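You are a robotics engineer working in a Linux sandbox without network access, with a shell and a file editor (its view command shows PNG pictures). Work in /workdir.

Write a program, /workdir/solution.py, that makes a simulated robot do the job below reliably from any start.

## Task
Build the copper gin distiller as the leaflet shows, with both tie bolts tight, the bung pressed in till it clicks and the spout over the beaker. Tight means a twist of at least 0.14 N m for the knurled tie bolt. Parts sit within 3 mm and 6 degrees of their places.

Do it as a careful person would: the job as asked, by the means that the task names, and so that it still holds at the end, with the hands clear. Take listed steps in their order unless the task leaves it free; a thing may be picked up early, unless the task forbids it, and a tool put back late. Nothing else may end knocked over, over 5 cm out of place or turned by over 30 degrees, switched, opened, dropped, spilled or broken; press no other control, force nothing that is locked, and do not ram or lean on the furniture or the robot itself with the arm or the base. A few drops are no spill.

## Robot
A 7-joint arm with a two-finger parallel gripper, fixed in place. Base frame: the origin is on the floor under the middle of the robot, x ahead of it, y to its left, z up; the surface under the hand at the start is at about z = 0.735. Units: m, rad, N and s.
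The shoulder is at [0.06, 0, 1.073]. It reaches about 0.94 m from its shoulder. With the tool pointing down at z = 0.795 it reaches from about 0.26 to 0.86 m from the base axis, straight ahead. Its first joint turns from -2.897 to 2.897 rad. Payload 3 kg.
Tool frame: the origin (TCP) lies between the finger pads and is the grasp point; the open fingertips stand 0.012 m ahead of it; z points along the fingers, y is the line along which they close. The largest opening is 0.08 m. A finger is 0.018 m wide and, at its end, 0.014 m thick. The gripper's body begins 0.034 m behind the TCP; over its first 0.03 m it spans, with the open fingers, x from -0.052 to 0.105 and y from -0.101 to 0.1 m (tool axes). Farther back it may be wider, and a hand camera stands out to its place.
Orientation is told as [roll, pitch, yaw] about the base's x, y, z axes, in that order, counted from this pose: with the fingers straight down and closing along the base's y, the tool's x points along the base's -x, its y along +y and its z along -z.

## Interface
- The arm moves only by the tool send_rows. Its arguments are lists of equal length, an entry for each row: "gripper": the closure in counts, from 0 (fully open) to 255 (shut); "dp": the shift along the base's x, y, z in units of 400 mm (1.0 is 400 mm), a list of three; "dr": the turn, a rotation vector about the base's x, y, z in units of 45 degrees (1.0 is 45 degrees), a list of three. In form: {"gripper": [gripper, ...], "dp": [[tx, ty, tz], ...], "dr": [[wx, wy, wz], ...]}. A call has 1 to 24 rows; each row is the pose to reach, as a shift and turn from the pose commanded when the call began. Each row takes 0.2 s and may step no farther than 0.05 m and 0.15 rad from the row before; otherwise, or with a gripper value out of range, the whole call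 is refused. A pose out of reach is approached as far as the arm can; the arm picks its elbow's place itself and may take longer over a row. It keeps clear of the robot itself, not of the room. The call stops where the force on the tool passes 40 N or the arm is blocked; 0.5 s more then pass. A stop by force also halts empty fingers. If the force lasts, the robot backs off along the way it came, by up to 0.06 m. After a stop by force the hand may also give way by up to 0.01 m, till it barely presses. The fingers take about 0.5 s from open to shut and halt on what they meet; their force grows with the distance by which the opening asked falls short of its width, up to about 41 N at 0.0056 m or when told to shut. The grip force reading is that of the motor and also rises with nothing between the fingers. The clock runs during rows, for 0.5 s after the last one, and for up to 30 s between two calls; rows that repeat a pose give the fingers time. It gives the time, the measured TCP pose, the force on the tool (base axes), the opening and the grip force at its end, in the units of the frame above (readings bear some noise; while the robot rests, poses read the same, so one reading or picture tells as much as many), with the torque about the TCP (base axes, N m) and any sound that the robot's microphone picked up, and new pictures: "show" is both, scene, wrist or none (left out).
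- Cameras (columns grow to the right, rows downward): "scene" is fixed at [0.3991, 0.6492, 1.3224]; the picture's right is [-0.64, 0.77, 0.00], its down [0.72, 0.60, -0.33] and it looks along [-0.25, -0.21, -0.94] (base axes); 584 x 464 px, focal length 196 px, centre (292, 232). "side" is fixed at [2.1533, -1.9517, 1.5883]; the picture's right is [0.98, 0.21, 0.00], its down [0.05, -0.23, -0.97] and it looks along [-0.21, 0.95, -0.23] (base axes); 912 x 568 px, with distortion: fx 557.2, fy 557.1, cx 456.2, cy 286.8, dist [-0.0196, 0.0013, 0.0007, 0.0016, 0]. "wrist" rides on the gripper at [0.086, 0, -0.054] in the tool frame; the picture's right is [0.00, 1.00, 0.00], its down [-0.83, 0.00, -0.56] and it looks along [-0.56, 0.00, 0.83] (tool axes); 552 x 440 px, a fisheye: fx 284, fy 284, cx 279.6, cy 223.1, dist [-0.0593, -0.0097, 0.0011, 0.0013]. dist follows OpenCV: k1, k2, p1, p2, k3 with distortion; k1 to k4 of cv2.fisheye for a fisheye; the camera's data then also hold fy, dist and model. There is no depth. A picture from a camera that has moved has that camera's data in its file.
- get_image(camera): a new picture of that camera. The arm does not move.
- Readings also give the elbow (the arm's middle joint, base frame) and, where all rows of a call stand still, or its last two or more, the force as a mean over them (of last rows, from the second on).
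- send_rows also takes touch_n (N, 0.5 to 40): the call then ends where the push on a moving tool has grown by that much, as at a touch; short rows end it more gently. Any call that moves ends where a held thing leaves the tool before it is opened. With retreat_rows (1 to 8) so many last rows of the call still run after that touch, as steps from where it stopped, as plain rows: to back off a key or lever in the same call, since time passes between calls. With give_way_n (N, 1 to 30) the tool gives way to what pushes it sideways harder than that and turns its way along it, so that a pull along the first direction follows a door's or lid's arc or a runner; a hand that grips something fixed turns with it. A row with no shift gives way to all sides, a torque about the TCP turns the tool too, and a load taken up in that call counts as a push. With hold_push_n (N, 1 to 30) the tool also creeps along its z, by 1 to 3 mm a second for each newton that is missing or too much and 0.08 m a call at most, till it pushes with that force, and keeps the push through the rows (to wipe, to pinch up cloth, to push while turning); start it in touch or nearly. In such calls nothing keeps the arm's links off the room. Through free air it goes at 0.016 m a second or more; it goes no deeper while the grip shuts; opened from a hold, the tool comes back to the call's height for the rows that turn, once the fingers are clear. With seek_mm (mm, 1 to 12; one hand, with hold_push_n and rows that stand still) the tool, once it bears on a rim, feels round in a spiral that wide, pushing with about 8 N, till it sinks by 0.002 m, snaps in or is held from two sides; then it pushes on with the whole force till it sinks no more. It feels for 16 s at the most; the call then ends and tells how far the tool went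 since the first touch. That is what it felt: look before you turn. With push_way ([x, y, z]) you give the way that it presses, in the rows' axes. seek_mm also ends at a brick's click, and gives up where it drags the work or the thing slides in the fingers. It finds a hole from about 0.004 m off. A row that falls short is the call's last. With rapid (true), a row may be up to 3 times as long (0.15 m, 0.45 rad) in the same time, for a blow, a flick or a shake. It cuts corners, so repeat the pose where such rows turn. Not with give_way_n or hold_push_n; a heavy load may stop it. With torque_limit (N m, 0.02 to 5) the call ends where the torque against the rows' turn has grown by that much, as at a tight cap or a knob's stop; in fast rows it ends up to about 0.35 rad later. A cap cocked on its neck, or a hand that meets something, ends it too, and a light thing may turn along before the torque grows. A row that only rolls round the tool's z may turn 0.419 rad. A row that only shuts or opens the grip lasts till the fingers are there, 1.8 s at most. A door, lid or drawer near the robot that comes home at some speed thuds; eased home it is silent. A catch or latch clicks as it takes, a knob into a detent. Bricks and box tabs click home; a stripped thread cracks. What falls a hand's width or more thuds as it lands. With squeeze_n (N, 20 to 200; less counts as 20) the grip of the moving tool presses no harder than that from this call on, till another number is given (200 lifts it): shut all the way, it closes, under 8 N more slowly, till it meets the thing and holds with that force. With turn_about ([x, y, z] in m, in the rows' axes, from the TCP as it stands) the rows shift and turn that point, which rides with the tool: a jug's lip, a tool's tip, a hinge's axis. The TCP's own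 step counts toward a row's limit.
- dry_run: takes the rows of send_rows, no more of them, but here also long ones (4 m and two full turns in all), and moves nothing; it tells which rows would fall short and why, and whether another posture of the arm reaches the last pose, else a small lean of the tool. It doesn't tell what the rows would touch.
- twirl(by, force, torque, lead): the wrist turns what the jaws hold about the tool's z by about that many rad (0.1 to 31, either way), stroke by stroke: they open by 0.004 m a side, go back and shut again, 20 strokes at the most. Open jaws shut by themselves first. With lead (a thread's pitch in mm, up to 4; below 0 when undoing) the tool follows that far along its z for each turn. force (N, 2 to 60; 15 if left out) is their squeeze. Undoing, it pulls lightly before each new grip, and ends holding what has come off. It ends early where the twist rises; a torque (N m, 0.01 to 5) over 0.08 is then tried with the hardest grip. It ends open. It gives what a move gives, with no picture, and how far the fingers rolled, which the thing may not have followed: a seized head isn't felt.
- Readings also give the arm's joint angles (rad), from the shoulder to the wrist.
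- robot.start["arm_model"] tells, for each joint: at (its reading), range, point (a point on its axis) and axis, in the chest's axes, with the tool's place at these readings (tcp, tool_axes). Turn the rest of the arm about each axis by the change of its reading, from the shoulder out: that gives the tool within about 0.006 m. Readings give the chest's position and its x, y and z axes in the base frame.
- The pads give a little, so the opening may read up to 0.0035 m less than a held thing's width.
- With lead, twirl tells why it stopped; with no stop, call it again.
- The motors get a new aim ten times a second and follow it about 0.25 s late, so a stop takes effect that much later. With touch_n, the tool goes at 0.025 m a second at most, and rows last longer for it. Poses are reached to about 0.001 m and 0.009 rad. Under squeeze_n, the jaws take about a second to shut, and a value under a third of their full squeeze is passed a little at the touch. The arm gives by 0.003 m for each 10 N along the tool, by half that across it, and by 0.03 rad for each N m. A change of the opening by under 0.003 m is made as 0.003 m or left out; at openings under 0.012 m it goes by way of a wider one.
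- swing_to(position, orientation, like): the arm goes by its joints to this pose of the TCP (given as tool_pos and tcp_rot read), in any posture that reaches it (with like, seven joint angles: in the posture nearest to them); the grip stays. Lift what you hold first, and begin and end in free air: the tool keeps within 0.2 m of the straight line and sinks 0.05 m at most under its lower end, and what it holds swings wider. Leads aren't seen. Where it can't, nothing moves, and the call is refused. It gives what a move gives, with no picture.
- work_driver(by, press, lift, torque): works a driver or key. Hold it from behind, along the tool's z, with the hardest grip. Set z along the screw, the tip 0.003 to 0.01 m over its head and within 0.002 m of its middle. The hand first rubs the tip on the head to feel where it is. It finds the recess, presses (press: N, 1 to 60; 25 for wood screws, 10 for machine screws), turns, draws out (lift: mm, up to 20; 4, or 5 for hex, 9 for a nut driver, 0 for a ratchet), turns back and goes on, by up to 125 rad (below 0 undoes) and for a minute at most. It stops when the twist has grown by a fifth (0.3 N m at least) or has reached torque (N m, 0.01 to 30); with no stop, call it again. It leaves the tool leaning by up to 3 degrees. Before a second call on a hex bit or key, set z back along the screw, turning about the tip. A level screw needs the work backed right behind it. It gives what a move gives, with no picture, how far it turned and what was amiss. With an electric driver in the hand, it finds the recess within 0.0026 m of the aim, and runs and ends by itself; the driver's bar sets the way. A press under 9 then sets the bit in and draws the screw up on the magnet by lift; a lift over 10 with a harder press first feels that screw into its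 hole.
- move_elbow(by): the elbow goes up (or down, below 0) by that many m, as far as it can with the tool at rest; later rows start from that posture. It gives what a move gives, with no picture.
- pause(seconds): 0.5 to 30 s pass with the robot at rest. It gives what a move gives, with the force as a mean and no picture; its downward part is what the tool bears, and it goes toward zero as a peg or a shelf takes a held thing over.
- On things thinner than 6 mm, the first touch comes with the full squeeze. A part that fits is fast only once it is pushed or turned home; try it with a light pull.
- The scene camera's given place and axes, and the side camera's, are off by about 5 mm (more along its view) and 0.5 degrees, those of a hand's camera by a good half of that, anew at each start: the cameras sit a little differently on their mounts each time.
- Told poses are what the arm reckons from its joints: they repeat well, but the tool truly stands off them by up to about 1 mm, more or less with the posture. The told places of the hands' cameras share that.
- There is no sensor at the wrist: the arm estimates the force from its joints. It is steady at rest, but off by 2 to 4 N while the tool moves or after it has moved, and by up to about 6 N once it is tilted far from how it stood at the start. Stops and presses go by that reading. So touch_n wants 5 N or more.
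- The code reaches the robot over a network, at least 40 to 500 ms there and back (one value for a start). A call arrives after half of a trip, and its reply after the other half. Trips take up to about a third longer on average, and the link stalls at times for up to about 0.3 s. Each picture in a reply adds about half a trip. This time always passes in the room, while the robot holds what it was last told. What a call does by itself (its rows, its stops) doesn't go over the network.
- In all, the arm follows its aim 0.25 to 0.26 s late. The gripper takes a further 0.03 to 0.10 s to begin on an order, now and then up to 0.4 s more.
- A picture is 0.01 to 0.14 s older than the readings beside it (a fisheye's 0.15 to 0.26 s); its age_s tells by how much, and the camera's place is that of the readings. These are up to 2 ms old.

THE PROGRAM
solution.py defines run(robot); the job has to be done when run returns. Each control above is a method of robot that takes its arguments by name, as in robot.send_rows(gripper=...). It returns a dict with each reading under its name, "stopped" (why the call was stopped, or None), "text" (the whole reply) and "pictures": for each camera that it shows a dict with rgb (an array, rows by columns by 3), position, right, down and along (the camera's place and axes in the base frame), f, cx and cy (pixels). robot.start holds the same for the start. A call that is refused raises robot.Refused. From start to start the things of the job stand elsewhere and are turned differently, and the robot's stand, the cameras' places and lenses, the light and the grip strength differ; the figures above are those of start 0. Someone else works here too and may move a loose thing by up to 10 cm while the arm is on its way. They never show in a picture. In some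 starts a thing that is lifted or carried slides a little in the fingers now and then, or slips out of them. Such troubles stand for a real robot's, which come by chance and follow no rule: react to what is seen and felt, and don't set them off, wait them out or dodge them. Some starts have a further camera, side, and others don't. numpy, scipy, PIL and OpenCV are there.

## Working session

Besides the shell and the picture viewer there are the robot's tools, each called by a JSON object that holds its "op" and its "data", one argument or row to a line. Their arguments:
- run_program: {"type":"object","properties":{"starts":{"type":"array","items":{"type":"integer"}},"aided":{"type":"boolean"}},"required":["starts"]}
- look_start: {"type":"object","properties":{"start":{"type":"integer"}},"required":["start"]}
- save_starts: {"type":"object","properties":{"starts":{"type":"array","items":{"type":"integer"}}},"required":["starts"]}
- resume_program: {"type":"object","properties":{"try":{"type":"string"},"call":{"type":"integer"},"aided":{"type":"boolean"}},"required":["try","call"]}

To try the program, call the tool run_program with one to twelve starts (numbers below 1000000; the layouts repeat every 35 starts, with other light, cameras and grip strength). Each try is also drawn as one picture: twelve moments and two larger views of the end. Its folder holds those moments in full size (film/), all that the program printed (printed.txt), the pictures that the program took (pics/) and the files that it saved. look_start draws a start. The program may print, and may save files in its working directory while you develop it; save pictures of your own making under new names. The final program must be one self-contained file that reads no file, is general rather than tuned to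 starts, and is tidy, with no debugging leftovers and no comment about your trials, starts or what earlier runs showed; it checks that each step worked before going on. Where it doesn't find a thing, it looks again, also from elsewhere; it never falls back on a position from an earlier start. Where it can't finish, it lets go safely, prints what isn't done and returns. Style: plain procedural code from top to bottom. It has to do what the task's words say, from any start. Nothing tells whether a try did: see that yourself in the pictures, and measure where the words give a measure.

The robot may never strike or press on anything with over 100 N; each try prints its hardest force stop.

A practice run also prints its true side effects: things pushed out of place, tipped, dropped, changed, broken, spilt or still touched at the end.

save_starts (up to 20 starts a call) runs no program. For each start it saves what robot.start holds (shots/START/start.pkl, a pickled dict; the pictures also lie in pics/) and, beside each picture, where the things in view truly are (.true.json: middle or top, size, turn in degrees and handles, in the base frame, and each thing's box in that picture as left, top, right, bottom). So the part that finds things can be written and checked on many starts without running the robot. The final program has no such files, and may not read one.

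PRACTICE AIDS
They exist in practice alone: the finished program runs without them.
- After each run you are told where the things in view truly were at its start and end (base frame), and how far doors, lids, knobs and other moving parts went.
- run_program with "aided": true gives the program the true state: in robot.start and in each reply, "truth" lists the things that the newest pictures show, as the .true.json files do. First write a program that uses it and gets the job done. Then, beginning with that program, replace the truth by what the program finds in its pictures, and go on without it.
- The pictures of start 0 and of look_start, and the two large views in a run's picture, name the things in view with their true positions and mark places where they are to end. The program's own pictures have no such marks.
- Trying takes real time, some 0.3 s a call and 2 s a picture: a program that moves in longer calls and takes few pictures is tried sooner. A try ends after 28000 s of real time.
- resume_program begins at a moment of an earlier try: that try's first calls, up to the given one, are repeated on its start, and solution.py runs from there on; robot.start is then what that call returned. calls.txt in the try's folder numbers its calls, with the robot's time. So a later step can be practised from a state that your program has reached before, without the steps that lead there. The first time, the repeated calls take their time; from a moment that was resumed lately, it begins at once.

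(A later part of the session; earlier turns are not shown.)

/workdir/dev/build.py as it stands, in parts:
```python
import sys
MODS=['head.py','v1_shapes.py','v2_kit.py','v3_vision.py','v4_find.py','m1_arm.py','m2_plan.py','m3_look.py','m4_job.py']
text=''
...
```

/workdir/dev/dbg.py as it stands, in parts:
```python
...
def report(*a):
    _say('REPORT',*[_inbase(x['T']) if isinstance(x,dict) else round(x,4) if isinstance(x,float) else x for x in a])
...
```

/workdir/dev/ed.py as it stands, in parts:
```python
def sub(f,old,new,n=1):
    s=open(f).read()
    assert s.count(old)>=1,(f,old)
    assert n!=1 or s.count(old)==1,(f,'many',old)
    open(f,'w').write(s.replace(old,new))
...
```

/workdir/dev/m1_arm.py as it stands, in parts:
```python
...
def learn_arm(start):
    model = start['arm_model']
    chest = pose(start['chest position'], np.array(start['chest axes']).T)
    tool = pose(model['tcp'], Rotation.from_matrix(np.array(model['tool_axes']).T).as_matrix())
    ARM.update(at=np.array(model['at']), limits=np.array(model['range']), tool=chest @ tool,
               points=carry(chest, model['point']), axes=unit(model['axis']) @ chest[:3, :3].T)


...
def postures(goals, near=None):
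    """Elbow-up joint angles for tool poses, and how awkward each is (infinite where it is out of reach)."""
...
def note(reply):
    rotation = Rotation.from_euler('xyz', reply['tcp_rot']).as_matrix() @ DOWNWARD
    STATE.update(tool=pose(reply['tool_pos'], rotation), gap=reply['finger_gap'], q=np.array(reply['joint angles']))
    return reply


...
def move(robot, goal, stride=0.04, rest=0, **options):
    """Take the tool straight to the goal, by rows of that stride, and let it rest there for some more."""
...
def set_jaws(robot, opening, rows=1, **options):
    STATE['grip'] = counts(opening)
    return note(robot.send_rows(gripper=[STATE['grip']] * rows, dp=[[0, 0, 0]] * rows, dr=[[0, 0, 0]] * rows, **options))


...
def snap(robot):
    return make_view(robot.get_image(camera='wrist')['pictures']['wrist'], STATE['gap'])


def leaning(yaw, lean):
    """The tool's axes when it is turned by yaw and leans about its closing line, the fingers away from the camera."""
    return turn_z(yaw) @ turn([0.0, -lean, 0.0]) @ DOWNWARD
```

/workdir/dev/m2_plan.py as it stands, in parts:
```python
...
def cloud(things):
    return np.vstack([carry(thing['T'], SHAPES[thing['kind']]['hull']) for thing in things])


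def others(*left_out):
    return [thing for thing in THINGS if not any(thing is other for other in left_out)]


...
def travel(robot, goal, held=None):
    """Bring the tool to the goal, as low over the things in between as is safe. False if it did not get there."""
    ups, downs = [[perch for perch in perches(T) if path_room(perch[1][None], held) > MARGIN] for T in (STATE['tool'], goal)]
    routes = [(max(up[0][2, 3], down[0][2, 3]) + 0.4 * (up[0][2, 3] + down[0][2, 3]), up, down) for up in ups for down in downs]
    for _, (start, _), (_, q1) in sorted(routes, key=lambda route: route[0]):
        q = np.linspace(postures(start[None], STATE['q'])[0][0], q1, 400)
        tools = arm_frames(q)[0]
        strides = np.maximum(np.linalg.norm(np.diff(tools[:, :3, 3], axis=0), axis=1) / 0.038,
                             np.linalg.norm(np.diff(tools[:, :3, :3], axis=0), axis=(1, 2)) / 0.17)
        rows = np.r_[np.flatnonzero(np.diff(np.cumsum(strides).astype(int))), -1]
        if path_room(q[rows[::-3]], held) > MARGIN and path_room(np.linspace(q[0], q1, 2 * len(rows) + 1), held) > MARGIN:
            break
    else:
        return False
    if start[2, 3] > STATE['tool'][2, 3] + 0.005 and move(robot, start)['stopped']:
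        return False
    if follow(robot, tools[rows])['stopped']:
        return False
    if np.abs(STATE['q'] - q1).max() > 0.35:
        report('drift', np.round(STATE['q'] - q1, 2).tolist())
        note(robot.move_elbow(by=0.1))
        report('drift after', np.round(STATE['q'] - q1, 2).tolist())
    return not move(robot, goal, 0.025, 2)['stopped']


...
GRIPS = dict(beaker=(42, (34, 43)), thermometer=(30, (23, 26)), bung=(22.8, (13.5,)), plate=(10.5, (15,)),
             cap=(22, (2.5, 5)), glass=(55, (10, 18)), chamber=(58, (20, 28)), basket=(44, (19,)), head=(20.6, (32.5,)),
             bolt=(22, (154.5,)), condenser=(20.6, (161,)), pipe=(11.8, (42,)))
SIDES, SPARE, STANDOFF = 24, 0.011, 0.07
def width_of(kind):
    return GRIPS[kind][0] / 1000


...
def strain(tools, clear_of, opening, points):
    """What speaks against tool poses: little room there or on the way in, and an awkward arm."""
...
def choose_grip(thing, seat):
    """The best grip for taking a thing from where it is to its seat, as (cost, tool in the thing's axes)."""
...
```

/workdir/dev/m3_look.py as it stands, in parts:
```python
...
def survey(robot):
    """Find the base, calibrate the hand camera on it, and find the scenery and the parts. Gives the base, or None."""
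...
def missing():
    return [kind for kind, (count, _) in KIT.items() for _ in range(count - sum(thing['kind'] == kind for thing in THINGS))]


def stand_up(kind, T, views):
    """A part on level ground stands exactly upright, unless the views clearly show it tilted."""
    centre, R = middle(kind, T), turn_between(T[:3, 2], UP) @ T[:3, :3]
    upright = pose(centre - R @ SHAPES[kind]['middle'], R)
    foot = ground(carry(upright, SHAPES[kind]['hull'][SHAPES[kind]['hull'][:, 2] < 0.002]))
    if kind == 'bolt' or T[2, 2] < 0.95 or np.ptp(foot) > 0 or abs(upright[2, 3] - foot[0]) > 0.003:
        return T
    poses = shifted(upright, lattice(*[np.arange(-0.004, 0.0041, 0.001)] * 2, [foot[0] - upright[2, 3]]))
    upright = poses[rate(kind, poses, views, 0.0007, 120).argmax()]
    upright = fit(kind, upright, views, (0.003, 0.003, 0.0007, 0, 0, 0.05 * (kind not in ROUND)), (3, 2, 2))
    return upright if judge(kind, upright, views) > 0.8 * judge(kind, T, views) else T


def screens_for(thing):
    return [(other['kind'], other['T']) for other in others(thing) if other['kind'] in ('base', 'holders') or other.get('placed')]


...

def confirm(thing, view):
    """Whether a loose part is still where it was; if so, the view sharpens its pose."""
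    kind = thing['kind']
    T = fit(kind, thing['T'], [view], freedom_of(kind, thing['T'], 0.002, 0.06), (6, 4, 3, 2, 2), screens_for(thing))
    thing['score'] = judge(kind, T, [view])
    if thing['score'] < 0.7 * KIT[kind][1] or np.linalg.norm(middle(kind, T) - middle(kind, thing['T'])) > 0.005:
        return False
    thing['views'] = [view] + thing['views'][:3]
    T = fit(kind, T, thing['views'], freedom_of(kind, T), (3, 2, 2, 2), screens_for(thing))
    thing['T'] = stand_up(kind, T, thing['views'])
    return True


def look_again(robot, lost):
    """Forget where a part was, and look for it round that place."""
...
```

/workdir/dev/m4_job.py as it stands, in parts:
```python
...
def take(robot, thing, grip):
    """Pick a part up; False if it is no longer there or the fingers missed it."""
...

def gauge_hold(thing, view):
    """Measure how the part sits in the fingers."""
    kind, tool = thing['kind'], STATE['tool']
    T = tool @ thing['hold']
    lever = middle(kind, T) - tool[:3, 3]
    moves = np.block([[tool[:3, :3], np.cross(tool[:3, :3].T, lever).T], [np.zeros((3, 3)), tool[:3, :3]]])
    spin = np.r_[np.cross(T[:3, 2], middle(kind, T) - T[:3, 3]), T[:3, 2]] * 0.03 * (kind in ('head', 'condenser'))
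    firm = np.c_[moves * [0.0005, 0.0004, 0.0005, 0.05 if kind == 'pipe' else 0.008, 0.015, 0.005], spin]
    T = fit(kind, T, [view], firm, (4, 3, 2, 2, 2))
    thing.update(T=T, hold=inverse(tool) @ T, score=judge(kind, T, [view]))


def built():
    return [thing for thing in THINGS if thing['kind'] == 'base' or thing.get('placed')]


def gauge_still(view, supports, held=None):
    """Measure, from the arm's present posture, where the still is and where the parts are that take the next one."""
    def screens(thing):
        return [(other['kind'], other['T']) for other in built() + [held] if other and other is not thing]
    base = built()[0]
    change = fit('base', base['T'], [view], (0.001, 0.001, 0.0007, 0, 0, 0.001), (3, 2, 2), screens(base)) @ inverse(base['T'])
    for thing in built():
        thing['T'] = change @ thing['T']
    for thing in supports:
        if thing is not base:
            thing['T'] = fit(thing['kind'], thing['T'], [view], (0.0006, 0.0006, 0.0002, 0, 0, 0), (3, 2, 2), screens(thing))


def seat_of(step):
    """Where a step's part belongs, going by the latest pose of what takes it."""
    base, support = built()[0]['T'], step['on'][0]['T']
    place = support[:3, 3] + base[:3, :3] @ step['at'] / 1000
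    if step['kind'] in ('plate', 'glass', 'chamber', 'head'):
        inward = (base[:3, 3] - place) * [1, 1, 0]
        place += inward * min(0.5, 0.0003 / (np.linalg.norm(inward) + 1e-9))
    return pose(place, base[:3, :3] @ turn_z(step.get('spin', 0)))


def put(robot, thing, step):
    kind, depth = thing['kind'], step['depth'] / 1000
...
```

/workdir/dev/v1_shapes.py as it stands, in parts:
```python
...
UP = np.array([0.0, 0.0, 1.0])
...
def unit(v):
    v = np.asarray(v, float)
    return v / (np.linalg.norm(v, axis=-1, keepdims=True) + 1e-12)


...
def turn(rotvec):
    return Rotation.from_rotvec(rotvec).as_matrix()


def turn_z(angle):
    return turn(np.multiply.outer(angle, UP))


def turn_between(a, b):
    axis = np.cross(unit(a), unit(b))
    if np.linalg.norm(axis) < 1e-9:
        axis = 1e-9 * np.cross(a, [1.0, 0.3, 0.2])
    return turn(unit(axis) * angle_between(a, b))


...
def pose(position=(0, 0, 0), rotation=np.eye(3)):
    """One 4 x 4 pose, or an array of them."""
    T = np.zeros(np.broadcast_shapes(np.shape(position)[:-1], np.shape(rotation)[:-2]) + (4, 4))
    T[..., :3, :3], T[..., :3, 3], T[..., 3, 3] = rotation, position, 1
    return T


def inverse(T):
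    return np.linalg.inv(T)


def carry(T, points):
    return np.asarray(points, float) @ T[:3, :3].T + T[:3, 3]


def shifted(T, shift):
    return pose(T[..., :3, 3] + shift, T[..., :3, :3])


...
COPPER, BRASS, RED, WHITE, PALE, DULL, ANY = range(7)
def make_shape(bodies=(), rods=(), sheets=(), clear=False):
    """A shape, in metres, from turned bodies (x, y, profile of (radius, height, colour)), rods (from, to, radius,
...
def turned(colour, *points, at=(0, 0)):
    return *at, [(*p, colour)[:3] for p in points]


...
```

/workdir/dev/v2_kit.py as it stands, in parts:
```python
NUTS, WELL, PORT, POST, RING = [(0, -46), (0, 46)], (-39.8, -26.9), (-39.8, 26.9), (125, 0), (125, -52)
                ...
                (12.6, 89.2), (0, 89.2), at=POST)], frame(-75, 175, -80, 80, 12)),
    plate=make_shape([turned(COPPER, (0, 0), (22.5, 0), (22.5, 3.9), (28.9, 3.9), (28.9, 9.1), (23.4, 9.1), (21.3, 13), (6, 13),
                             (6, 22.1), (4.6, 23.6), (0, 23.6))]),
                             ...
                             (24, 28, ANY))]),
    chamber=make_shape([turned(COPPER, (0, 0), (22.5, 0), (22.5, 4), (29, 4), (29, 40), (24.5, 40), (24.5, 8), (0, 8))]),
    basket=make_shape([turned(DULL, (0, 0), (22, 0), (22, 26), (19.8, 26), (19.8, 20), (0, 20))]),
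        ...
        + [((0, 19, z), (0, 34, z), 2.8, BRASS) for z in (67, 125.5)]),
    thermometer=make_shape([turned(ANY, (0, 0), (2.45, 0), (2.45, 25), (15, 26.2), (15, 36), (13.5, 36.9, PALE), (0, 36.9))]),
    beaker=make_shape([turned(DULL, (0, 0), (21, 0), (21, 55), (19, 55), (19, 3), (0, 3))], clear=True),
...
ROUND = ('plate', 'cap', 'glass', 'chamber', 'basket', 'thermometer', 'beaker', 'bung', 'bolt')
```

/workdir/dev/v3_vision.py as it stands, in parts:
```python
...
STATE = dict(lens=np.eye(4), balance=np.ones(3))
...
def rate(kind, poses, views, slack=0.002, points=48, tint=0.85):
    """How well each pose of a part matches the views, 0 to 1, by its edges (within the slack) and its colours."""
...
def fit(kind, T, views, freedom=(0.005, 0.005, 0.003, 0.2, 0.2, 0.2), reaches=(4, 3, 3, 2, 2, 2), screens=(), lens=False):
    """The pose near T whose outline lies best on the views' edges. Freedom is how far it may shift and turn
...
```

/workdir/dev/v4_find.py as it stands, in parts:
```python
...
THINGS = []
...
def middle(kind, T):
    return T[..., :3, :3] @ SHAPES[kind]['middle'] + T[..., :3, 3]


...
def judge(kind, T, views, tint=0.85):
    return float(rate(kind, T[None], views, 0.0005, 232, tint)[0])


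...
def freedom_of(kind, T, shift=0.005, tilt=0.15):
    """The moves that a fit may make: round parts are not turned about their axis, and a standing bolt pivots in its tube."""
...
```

View /workdir/dev/m1.png

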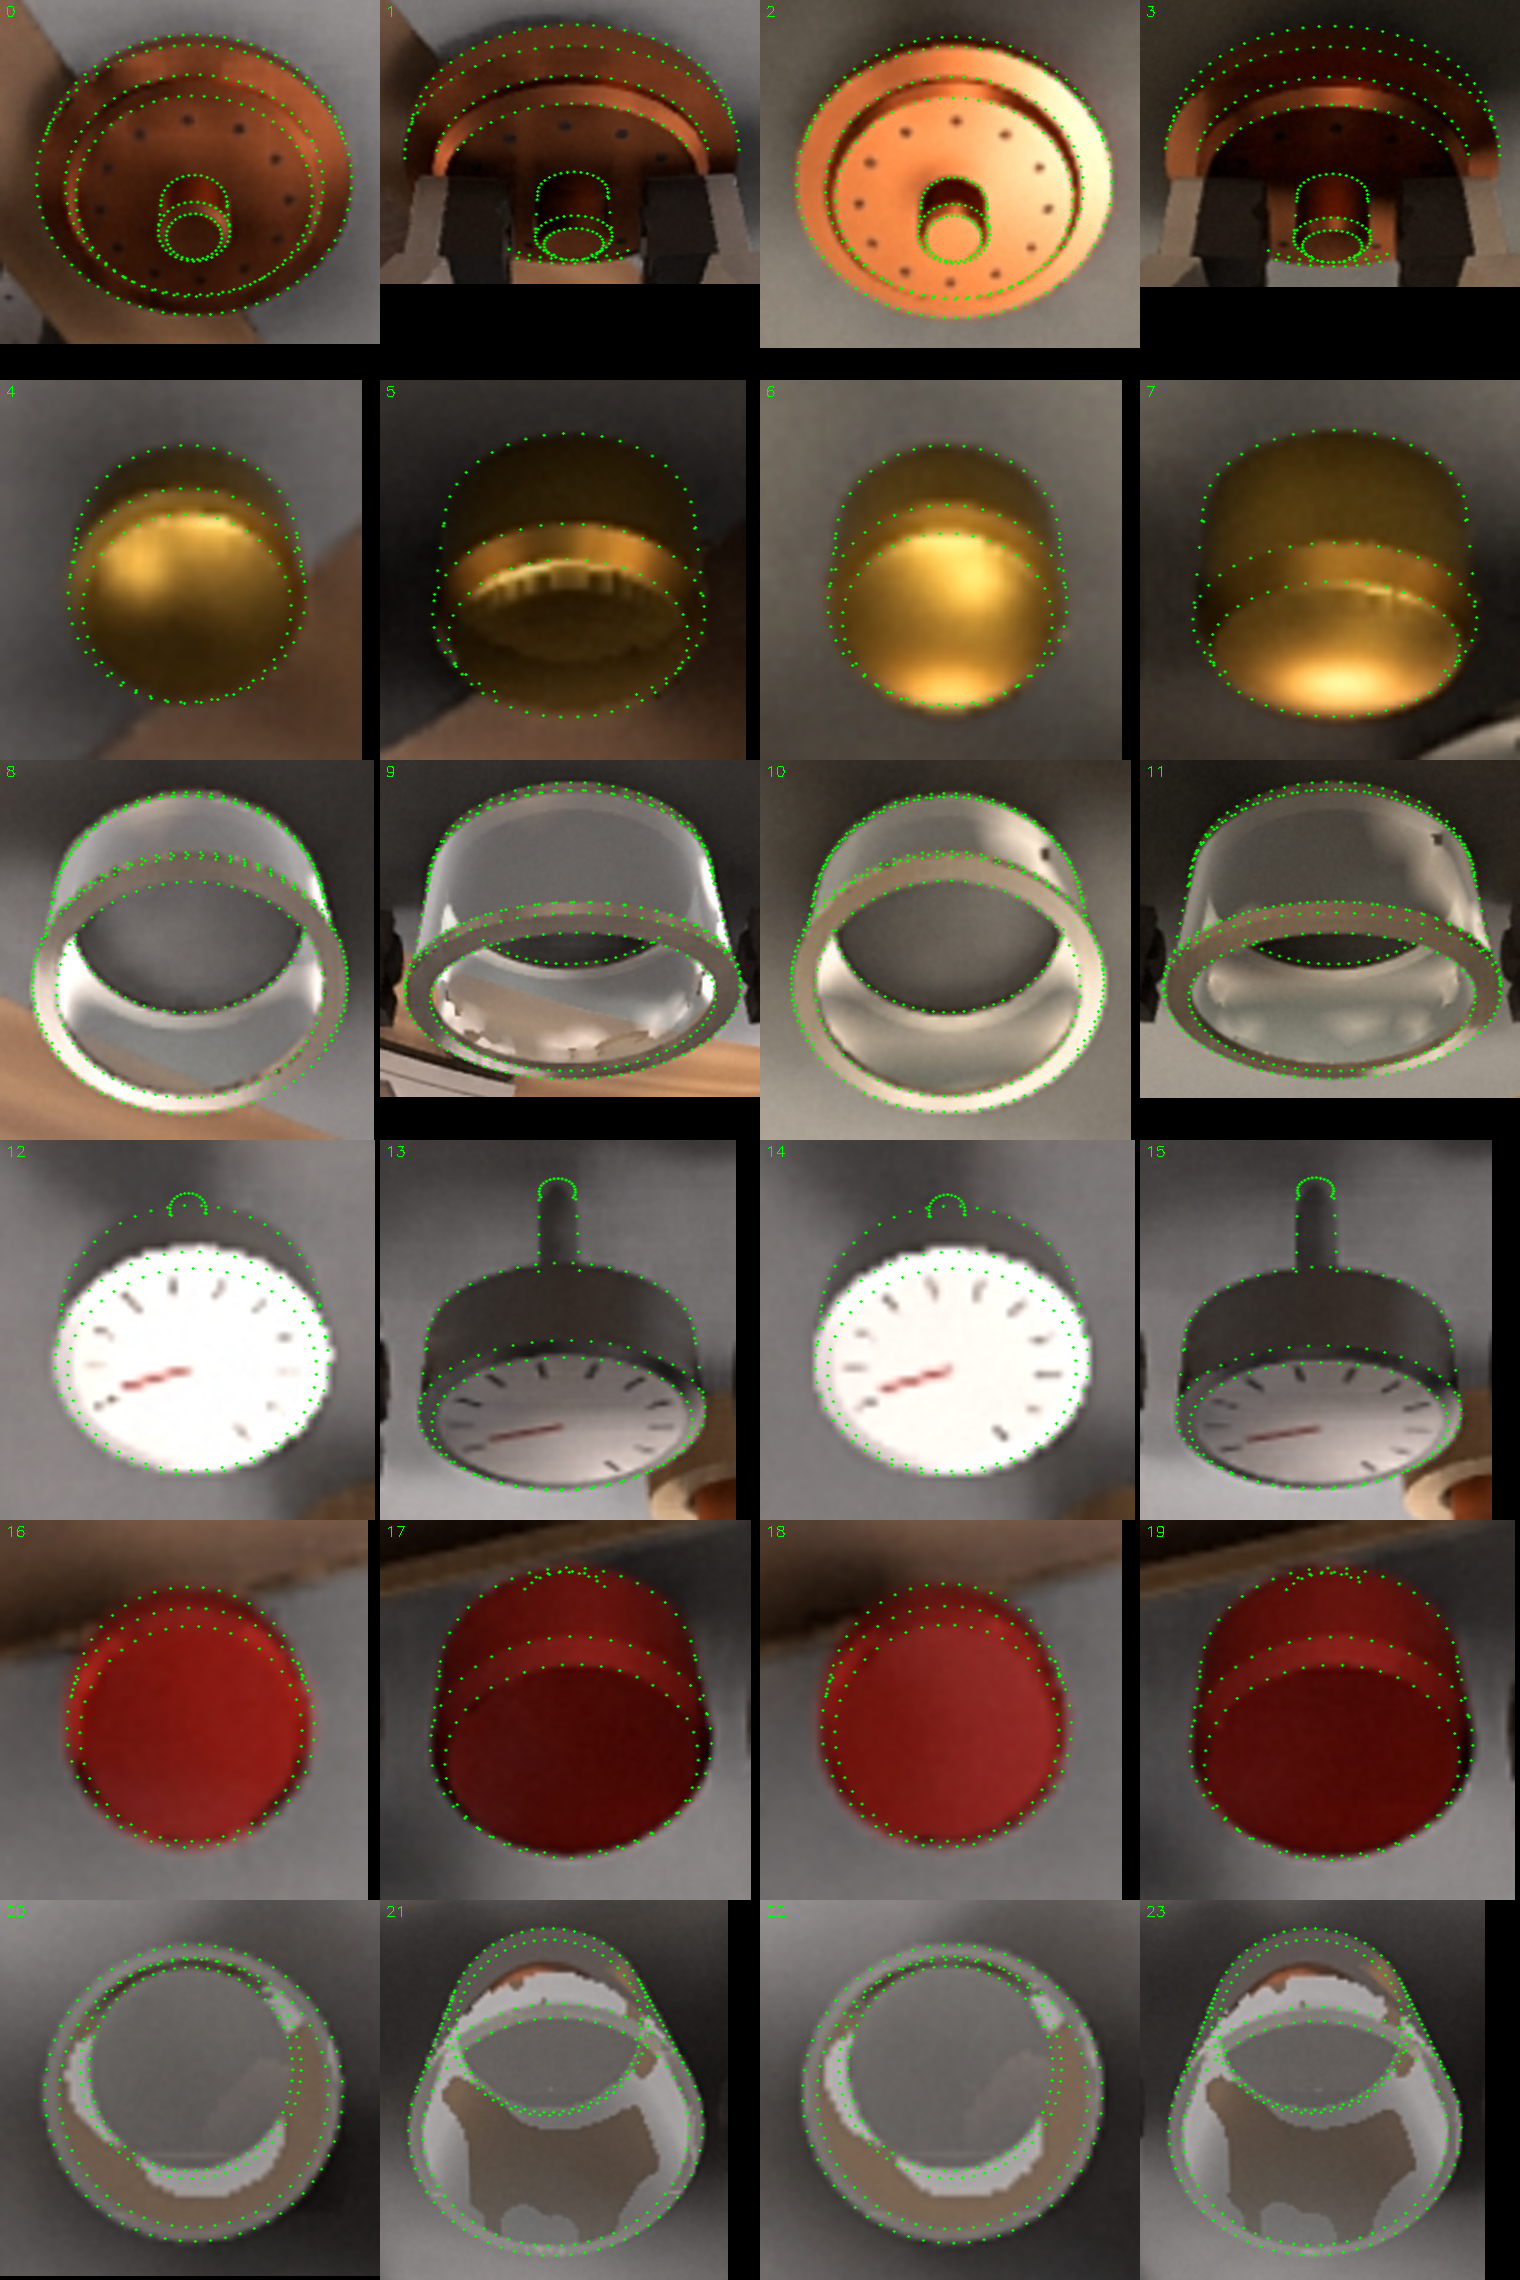

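```bash
cd /workdir/dev && cat > e1.py <<'EOF'
from ed import *
s=open('v2_kit.py').read()
a=s.index("    plate=make_shape("); b=s.index("    chamber=make_shape(")
s=s[:a]+'''    plate=make_shape([turned(COPPER, (0, 0), (22.5, 0), (22.5, 3.8), (28.8, 3.8), (29, 9), (23.6, 9.3), (21.3, 12.9), (6, 13),
                             (6.1, 22.2), (4.7, 23.7), (0, 23.7))]),
    cap=make_shape([turned(BRASS, (6.5, 0), (11, 0), (11, 11.6), (9.5, 14.1), (0, 15.5), (0, 11), (6.5, 11))]),
    glass=make_shape([turned(WHITE, (24.2, 0), (27.6, 0), (27.8, 2), (27.4, 2, ANY), (27.3, 26.2), (28.1, 26.4), (28, 28.2),
                             (23.7, 28.2, ANY))]),
'''+s[b:]
open('v2_kit.py','w').write(s)
sub('v2_kit.py',"(15, 36), (13.5, 36.9, PALE), (0, 36.9)","(15, 36.2), (13.6, 37.2, PALE), (0, 37.2)")
put('v4_find.py','refit','''
def refit(kind, T, views, moves, screens=(), tries=3):
    """The best match of a part within about three times the moves from pose T, and its score by edges alone."""
    centre = middle(kind, T)
    draws = np.random.default_rng(0).normal(size=(2500, moves.shape[1])) * np.linspace(0, 1.8, 2500)[:, None] ** 0.5
    changes = draws @ moves.T
    poses = pose(centre + changes[:, :3], turn(changes[:, 3:])) @ shifted(T, -centre)
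    scores = rate(kind, poses, views, 0.0012, 100, 0) - 0.002 * (draws ** 2).sum(1)
    found = []
    for k, start in enumerate([T, *poses[np.argsort(-scores)[:3 * tries:3]]]):
        start = fit(kind, start, views, moves * 0.5, (4, 3, 2, 2, 2), screens)
        found.append((judge(kind, start, views, 0) * (1 if k else 1.04), start))
    return max(found, key=lambda entry: entry[0])
''')
put('m3_look.py','confirm','''
def confirm(thing, view):
    """Whether a loose part is still where it was; if so, the view sharpens its pose."""
    kind = thing['kind']
    thing['score'], T = refit(kind, thing['T'], [view], freedom_of(kind, thing['T'], 0.0015, 0.07), screens_for(thing))
    if thing['score'] < 0.2 or np.linalg.norm(middle(kind, T) - middle(kind, thing['T'])) > 0.006:
        return False
    thing['views'] = [view] + [old for old in thing['views'] if judge(kind, T, [old], 0) > 0.08][:3]
    T = fit(kind, T, thing['views'], freedom_of(kind, T), (3, 2, 2, 2), screens_for(thing))
    thing['T'] = stand_up(kind, T, thing['views'])
    return True
''')
sub('m3_look.py',"judge(kind, upright, views) > 0.8 * judge(kind, T, views)","judge(kind, upright, views, 0) > 0.85 * judge(kind, T, views, 0)")
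sub('m2_plan.py',"""        report('drift', np.round(STATE['q'] - q1, 2).tolist())
        note(robot.move_elbow(by=0.1))
        report('drift after', np.round(STATE['q'] - q1, 2).tolist())
""","""        report('drift', np.round(STATE['q'] - q1, 2).tolist())
""")
sub('m2_plan.py',"basket=(44, (19,))","basket=(44, (20,))")
EOF
python e1.py && python - <<'EOF'
s=open('/workdir/dev/m4_job.py').read()
a=s.index('def gauge_hold')
s=s[:a]+'''def gauge_hold(thing, view):
    """Measure how the part sits in the fingers, where it may have slid or swung."""
    kind, tool = thing['kind'], STATE['tool']
    T = tool @ thing['hold']
    lever = middle(kind, T) - tool[:3, 3]
    moves = np.block([[tool[:3, :3], np.cross(tool[:3, :3].T, lever).T], [np.zeros((3, 3)), tool[:3, :3]]])
    spin = np.r_[np.cross(T[:3, 2], middle(kind, T) - T[:3, 3]), T[:3, 2]] * 0.03 * (kind in ('head', 'condenser'))
    swing = 0.002 / max(0.03, np.linalg.norm(lever))
    loose = np.c_[moves * [0.0015, 0.0004, 0.0015, 0.05 if kind == 'pipe' else 0.008, swing, 0.005], spin]
    thing['score'], T = refit(kind, T, [view], loose, [(other['kind'], other['T']) for other in built()])
    thing.update(T=T, hold=inverse(tool) @ T)


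def built():
    return [thing for thing in THINGS if thing['kind'] == 'base' or thing.get('placed')]


def gauge_still(view, supports, held=None):
    """Measure, from the arm's present posture, where the still is and where the parts are that take the next one."""
    def screens(thing):
        return [(other['kind'], other['T']) for other in built() + [held] if other and other is not thing]
    base = built()[0]
    change = fit('base', base['T'], [view], (0.001, 0.001, 0.0007, 0, 0, 0.001), (3, 2, 2), screens(base)) @ inverse(base['T'])
    for thing in built():
        thing['T'] = change @ thing['T']
    for thing in supports:
        if thing is not base:
            freedom = (0.0006, 0.0006, 0.0002, 0, 0, 0.01 * (thing['kind'] not in ROUND))
            thing['T'] = fit(thing['kind'], thing['T'], [view], freedom, (3, 2, 2), screens(thing))


def seat_of(step):
    """Where a step's part belongs, going by the latest poses of what takes it."""
    base, supports = built()[0]['T'], [thing['T'] for thing in step['on']]
    place, R = supports[0][:3, 3] + base[:3, :3] @ step['at'], base[:3, :3]
    if step['kind'] in ('plate', 'glass', 'chamber', 'head'):
        inward = (base[:3, 3] - place) * [1, 1, 0]
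        place += inward * min(0.8, 0.0006 / (np.linalg.norm(inward) + 1e-9))
    if step['kind'] == 'bolt':
        ears = carry(supports[1], [(x / 1000, y / 1000, 0.01) for x, y in NUTS])
        R = turn_between(UP, ears[np.linalg.norm(ears - place, axis=1).argmin()] - place) @ R
    if step['kind'] == 'pipe':
        span = (supports[1] - supports[0])[:3, 3] * [1, 1, 0]
        place, R = place + span / 2, turn_z(np.arctan2(span[1], span[0]))
    return pose(place, R @ turn_z(step['spin']))


def tool_at(thing, step, height, aside=(0, 0)):
    """The tool's pose when the held part is so high over its seat."""
    return seat_of(step) @ pose([*aside, height]) @ inverse(thing['hold'])


def choose_spin(thing, step):
    """Turn the seat about its axis, as far as the part allows, to suit the hand and the arm."""
    kind = thing['kind']
    spins = np.arange(0, 2 * np.pi, np.pi / 18 if kind in ROUND else 2 * np.pi if kind == 'condenser' else np.pi)
    tools = seat_of({**step, 'spin': 0}) @ pose(rotation=turn_z(spins)) @ inverse(thing['hold'])
    cost = strain(tools, np.tile((step['depth'] + 0.025) * UP, (len(tools), 1)), width_of(kind) + 0.008, cloud(others(thing)))
    cost += 0.05 * np.abs(postures(tools)[0] - STATE['q']).max(1)
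    if kind == 'bolt':
        cost -= 2 * tools[:, :3, 0] @ unit(built()[0]['T'][:3, :3] @ step['at'] * [1, 1, 0])
    step['spin'] = spins[cost.argmin()]


def aim(robot, thing, step, height, aside=(0, 0)):
    view = snap(robot)
    gauge_hold(thing, view)
    gauge_still(view, step['on'], thing)
    return not move(robot, tool_at(thing, step, height, aside), 0.005, 1, touch_n=8)['stopped']


def enter(robot, thing, step, mouth, floor, enough):
    """Lower the held part from just over a hole's mouth toward the floor (heights over its seat), trying again a little
    aside till it gets low enough."""
    for aside in [(0, 0), (0, 0), (1, 0), (-1, 0), (0, 1), (0, -1), (1, 1), (-1, -1), (1, -1), (-1, 1)]:
        aside = np.array(aside) * 0.0009
        aim(robot, thing, step, mouth + 0.002, aside)
        move(robot, tool_at(thing, step, floor, aside), 0.0015, touch_n=6)
        short = (STATE['tool'] @ thing['hold'] - seat_of(step))[2, 3]
        report(thing['kind'], 'short', short)
        if short < enough:
            return True
        move(robot, shifted(STATE['tool'], (mouth + 0.004 - short) * UP), 0.004, 1)
    return False


def put(robot, thing, step):
    kind, depth = thing['kind'], step['depth']
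    choose_spin(thing, step)
    if not travel(robot, tool_at(thing, step, depth + 0.025), thing):
        return False
    aim(robot, thing, step, depth + 0.005)
    if kind == 'bolt':
        if not enter(robot, thing, step, depth, depth - 0.012, depth - 0.009):
            return False
        aim(robot, thing, step, 0.07)
        aim(robot, thing, step, 0.018)
        depth = 0.0125
    floor = dict(basket=0.0135, bung=0.006).get(kind, -0.0015)
    enough = dict(basket=0.017, bung=0.0105, bolt=0.011).get(kind, min(0.6 * depth, 0.005))
    if not enter(robot, thing, step, depth + 0.0 * (kind == 'basket'), floor, enough):
        return False
    T = STATE['tool'] @ thing['hold']
    thing.update(T=pose([*T[:2, 3], (T if kind in ('bolt', 'bung') else seat_of(step))[2, 3]], seat_of(step)[:3, :3]), placed=True)
    set_jaws(robot, width_of(kind) + 0.008)
    move(robot, shifted(STATE['tool'], 0.04 * UP), 0.01, 1)
    view = snap(robot)
    gauge_still(view, [thing])
    score, T = refit(kind, thing['T'], [view], freedom_of(kind, thing['T'], 0.002, 0.04), screens_for(thing))
    report(kind, 'placed', judge(kind, thing['T'], [view], 0), thing, 'free', score, dict(T=T))
    return True


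def press_bung(robot, bung, step):
    """Press the bung home with the shut fingertips, harder each time, till it clicks."""
    tools = seat_of(step) @ pose([0, 0, 0.0257 + 0.012], [leaning(yaw, 0) for yaw in np.arange(0, 6.2, 0.26)])
    cost = strain(tools, np.tile(0.04 * UP, (len(tools), 1)), 0, cloud(others(bung))) + 0.3 * np.abs(postures(tools)[0] - STATE['q']).max(1)
    home = tools[cost.argmin()]
    set_jaws(robot, 0)
    if not travel(robot, shifted(home, 0.04 * UP)):
        return False
    for force in (20, 28, 36):
        move(robot, shifted(home, 0.014 * UP), 0.01)
        reply = move(robot, shifted(home, -0.018 * UP), 0.0016, touch_n=force)
        report('bung', (STATE['tool'] - home)[2, 3], reply.get('heard'))
        if reply.get('heard'):
            break
    move(robot, shifted(home, 0.04 * UP), 0.01)
    bung['T'] = seat_of(step)
    return bool(reply.get('heard'))


def do_step(robot, kind, on, at, depth):
    step = dict(kind=kind, on=on, at=np.array(at) / 1000, depth=depth / 1000, spin=0)
    for _ in range(4):
        options = [(choose_grip(thing, seat_of(step)), thing) for thing in THINGS if thing['kind'] == kind and not thing.get('placed')]
        (cost, grip), thing = min(options, key=lambda option: option[0][0])
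        if take(robot, thing, grip):
            if put(robot, thing, step) and (kind != 'bung' or press_bung(robot, thing, step)):
                return thing
            raise RuntimeError('put ' + kind)
        look_again(robot, thing)
    raise RuntimeError('take ' + kind)


def run(robot):
    learn_arm(robot.start)
    note(robot.start)
    STATE['grip'] = 0
    base = survey(robot)
    report('survey', missing())
    assert not missing()
    do_step(robot, 'beaker', [base], (*RING, 14), 4)
    do_step(robot, 'thermometer', [base], (*WELL, 78), 24)
    do_step(robot, 'bung', [base], (*PORT, 79.8), 12)
    top = base
    for _ in range(3):
        plate = do_step(robot, 'plate', [top], (0, 0, 84.2 if top is base else 24.2), 4)
        do_step(robot, 'cap', [plate], (0, 0, 13), 10.7)
        top = do_step(robot, 'glass', [plate], (0, 0, 9), 4)
    chamber = do_step(robot, 'chamber', [top], (0, 0, 24.2), 4)
    do_step(robot, 'basket', [chamber], (0, 0, 8), 32)
    head = do_step(robot, 'head', [chamber], (0, 0, 36), 4)
    bolts = [do_step(robot, 'bolt', [base, head], (*nut, 77), 152) for nut in NUTS]
    condenser = do_step(robot, 'condenser', [base], (*POST, 89.2), 21)
    do_step(robot, 'pipe', [head, condenser], (0, 0, 31), 13)
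'''
open('/workdir/dev/m4_job.py','w').write(s)
EOF
sed -i "s/bolt=(22, (154.5,))/bolt=(22, (157.5,))/" m2_plan.py && python build.py dbg.py
```

```text
1247 lines
```

{"op": "run_program", "data": {
  "starts": [0,3,5],
  "aided": true
}}

```text
start 0: the program ran to its end; ended at 627 s after 350 calls; force stops 1, the hardest at 50 N; side effects: gin cooler is still touched; picture: runs/012_start0/film.png
truly, at the start (base frame, m): bubble plate middle [0.243, 0.597, 0.762], turned -120.0 degrees; bubble cap middle [0.036, 0.699, 0.752], turned 97.0 degrees; sight glass middle [0.017, 0.484, 0.758], turned 54.0 degrees; bubble plate middle [-0.064, 0.542, 0.756], turned 139.0 degrees; bubble cap middle [0.073, 0.767, 0.747], turned 97.0 degrees; sight glass middle [0.171, 0.704, 0.758], turned -53.0 degrees; bubble plate middle [0.071, 0.381, 0.753], turned -17.0 degrees; bubble cap middle [0.08, 0.525, 0.752], turned -45.0 degrees; sight glass middle [0.023, 0.582, 0.758], turned -45.0 degrees; botanical chamber middle [0.521, 0.307, 0.764], turned 53.0 degrees; botanical basket middle [0.25, 0.255, 0.757], turned -133.0 degrees; distiller head middle [0.575, 0.242, 0.766], turned -45.0 degrees; condenser middle [0.716, 0.073, 0.822], turned -38.0 degrees; swan neck pipe middle [0.469, 0.165, 0.773], turned -45.0 degrees; dial thermometer middle [0.508, 0.052, 0.762], turned 135.0 degrees; receiving beaker middle [0.314, 0.293, 0.771], turned -44.0 degrees
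truly, at the end (base frame, m): bubble plate middle [0.343, 0.47, 0.873], turned -130.0 degrees; bubble cap middle [0.344, 0.47, 0.882], turned 91.0 degrees; sight glass middle [0.342, 0.469, 0.917], turned -36.0 degrees; bubble plate middle [0.342, 0.468, 0.84], turned 69.0 degrees; bubble cap middle [0.342, 0.469, 0.915], turned 149.0 degrees; sight glass middle [0.342, 0.469, 0.851], turned -163.0 degrees; bubble plate middle [0.342, 0.469, 0.906], turned -25.0 degrees; bubble cap middle [0.342, 0.468, 0.849], turned -116.0 degrees; sight glass middle [0.343, 0.469, 0.884], turned -75.0 degrees; botanical chamber middle [0.342, 0.468, 0.947], turned 32.0 degrees; botanical basket middle [0.25, 0.255, 0.757], turned -133.0 degrees; distiller head middle [0.575, 0.242, 0.766], turned -45.0 degrees; condenser middle [0.718, 0.073, 0.822], turned -38.0 degrees; swan neck pipe middle [0.469, 0.165, 0.773], turned -45.0 degrees; dial thermometer middle [0.295, 0.478, 0.84], turned -125.0 degrees; receiving beaker middle [0.393, 0.343, 0.785], turned 54.0 degrees
^^^^^^^^^^^^^^^^^^^^^^^^^^^^^^^^^^^^^^^^^^^^
AssertionError

start 3: the program ran to its end; ended at 600 s after 360 calls; force stops 1, the hardest at 45 N; side effects: none; picture: runs/012_start3/film.png
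truly, at the start (base frame, m): bubble plate middle [0.608, 0.385, 0.763], turned -90.0 degrees; bubble cap middle [0.521, 0.457, 0.752], turned -35.0 degrees; sight glass middle [0.556, 0.638, 0.756], turned -122.0 degrees; bubble plate middle [0.518, 0.385, 0.763], turned -90.0 degrees; bubble cap middle [0.591, 0.566, 0.752], turned -149.0 degrees; sight glass middle [0.52, 0.525, 0.758], turned -176.0 degrees; bubble plate middle [0.318, 0.526, 0.753], turned 37.0 degrees; bubble cap middle [0.428, 0.465, 0.752], turned -90.0 degrees; sight glass middle [0.428, 0.545, 0.758], turned -90.0 degrees; botanical chamber middle [0.69, -0.029, 0.755], turned 97.0 degrees; botanical basket middle [0.424, 0.209, 0.757], turned -10.0 degrees; distiller head middle [0.554, -0.153, 0.766], turned -169.0 degrees; condenser middle [0.43, -0.228, 0.831], turned -150.0 degrees; swan neck pipe middle [0.448, -0.065, 0.773], turned -90.0 degrees; dial thermometer middle [0.568, -0.304, 0.753], turned 60.0 degrees; receiving beaker middle [0.44, 0.041, 0.771], turned -84.0 degrees
truly, at the end (base frame, m): bubble plate middle [0.573, 0.24, 0.873], turned -104.0 degrees; bubble cap middle [0.573, 0.241, 0.849], turned -35.0 degrees; sight glass middle [0.574, 0.24, 0.917], turned -171.0 degrees; bubble plate middle [0.573, 0.24, 0.84], turned -128.0 degrees; bubble cap middle [0.574, 0.24, 0.915], turned -129.0 degrees; sight glass middle [0.573, 0.24, 0.851], turned 104.0 degrees; bubble plate middle [0.574, 0.24, 0.906], turned 6.0 degrees; bubble cap middle [0.573, 0.24, 0.882], turned -140.0 degrees; sight glass middle [0.573, 0.24, 0.884], turned -100.0 degrees; botanical chamber middle [0.573, 0.24, 0.947], turned 107.0 degrees; botanical basket middle [0.424, 0.209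, 0.757], turned -10.0 degrees; distiller head middle [0.554, -0.153, 0.766], turned -169.0 degrees; condenser middle [0.43, -0.228, 0.831], turned -150.0 degrees; swan neck pipe middle [0.448, -0.065, 0.773], turned -90.0 degrees; dial thermometer middle [0.546, 0.279, 0.84], turned 177.0 degrees; receiving beaker middle [0.525, 0.109, 0.791], turned 20.0 degrees
^^^^^^^^^^^^^^^^^^^^^^^^^^^^^^^^^^^^^^^^^^^^
AssertionError

start 5: the program ran to its end; ended at 598 s after 343 calls; force stops 0; side effects: none; picture: runs/012_start5/film.png
truly, at the start (base frame, m): bubble plate middle [0.414, 0.675, 0.752], turned -146.0 degrees; bubble cap middle [0.207, 0.789, 0.752], turned 112.0 degrees; sight glass middle [0.125, 0.742, 0.757], turned -174.0 degrees; bubble plate middle [0.107, 0.481, 0.752], turned 12.0 degrees; bubble cap middle [0.225, 0.735, 0.752], turned 36.0 degrees; sight glass middle [0.193, 0.681, 0.758], turned -45.0 degrees; bubble plate middle [0.389, 0.337, 0.756], turned 148.0 degrees; bubble cap middle [0.186, 0.561, 0.752], turned -45.0 degrees; sight glass middle [0.13, 0.617, 0.758], turned -45.0 degrees; botanical chamber middle [0.639, 0.363, 0.764], turned -45.0 degrees; botanical basket middle [0.485, 0.226, 0.757], turned 50.0 degrees; distiller head middle [0.843, 0.151, 0.757], turned -50.0 degrees; condenser middle [0.584, 0.073, 0.831], turned 93.0 degrees; swan neck pipe middle [0.575, 0.2, 0.773], turned -45.0 degrees; dial thermometer middle [0.686, 0.17, 0.762], turned 6.0 degrees; receiving beaker middle [0.4, 0.182, 0.767], turned -93.0 degrees
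truly, at the end (base frame, m): bubble plate middle [0.448, 0.503, 0.906], turned -156.0 degrees; bubble cap middle [0.448, 0.504, 0.915], turned 112.0 degrees; sight glass middle [0.448, 0.504, 0.917], turned 114.0 degrees; bubble plate middle [0.449, 0.504, 0.873], turned -107.0 degrees; bubble cap middle [0.448, 0.504, 0.849], turned -4.0 degrees; sight glass middle [0.448, 0.504, 0.851], turned -95.0 degrees; bubble plate middle [0.447, 0.504, 0.84], turned 128.0 degrees; bubble cap middle [0.449, 0.503, 0.882], turned -85.0 degrees; sight glass middle [0.448, 0.504, 0.884], turned -95.0 degrees; botanical chamber middle [0.448, 0.505, 0.947], turned -55.0 degrees; botanical basket middle [0.485, 0.226, 0.757], turned 50.0 degrees; distiller head middle [0.843, 0.151, 0.757], turned -50.0 degrees; condenser middle [0.584, 0.073, 0.831], turned 93.0 degrees; swan neck pipe middle [0.575, 0.2, 0.773], turned -45.0 degrees; dial thermometer middle [0.4, 0.513, 0.84], turned 26.0 degrees; receiving beaker middle [0.499, 0.38, 0.785], turned 94.0 degrees
^^^^^^^^^^^^^^^^^^^^^^^^^^^^^^^^^^^^^^^^^^^^
AssertionError
```

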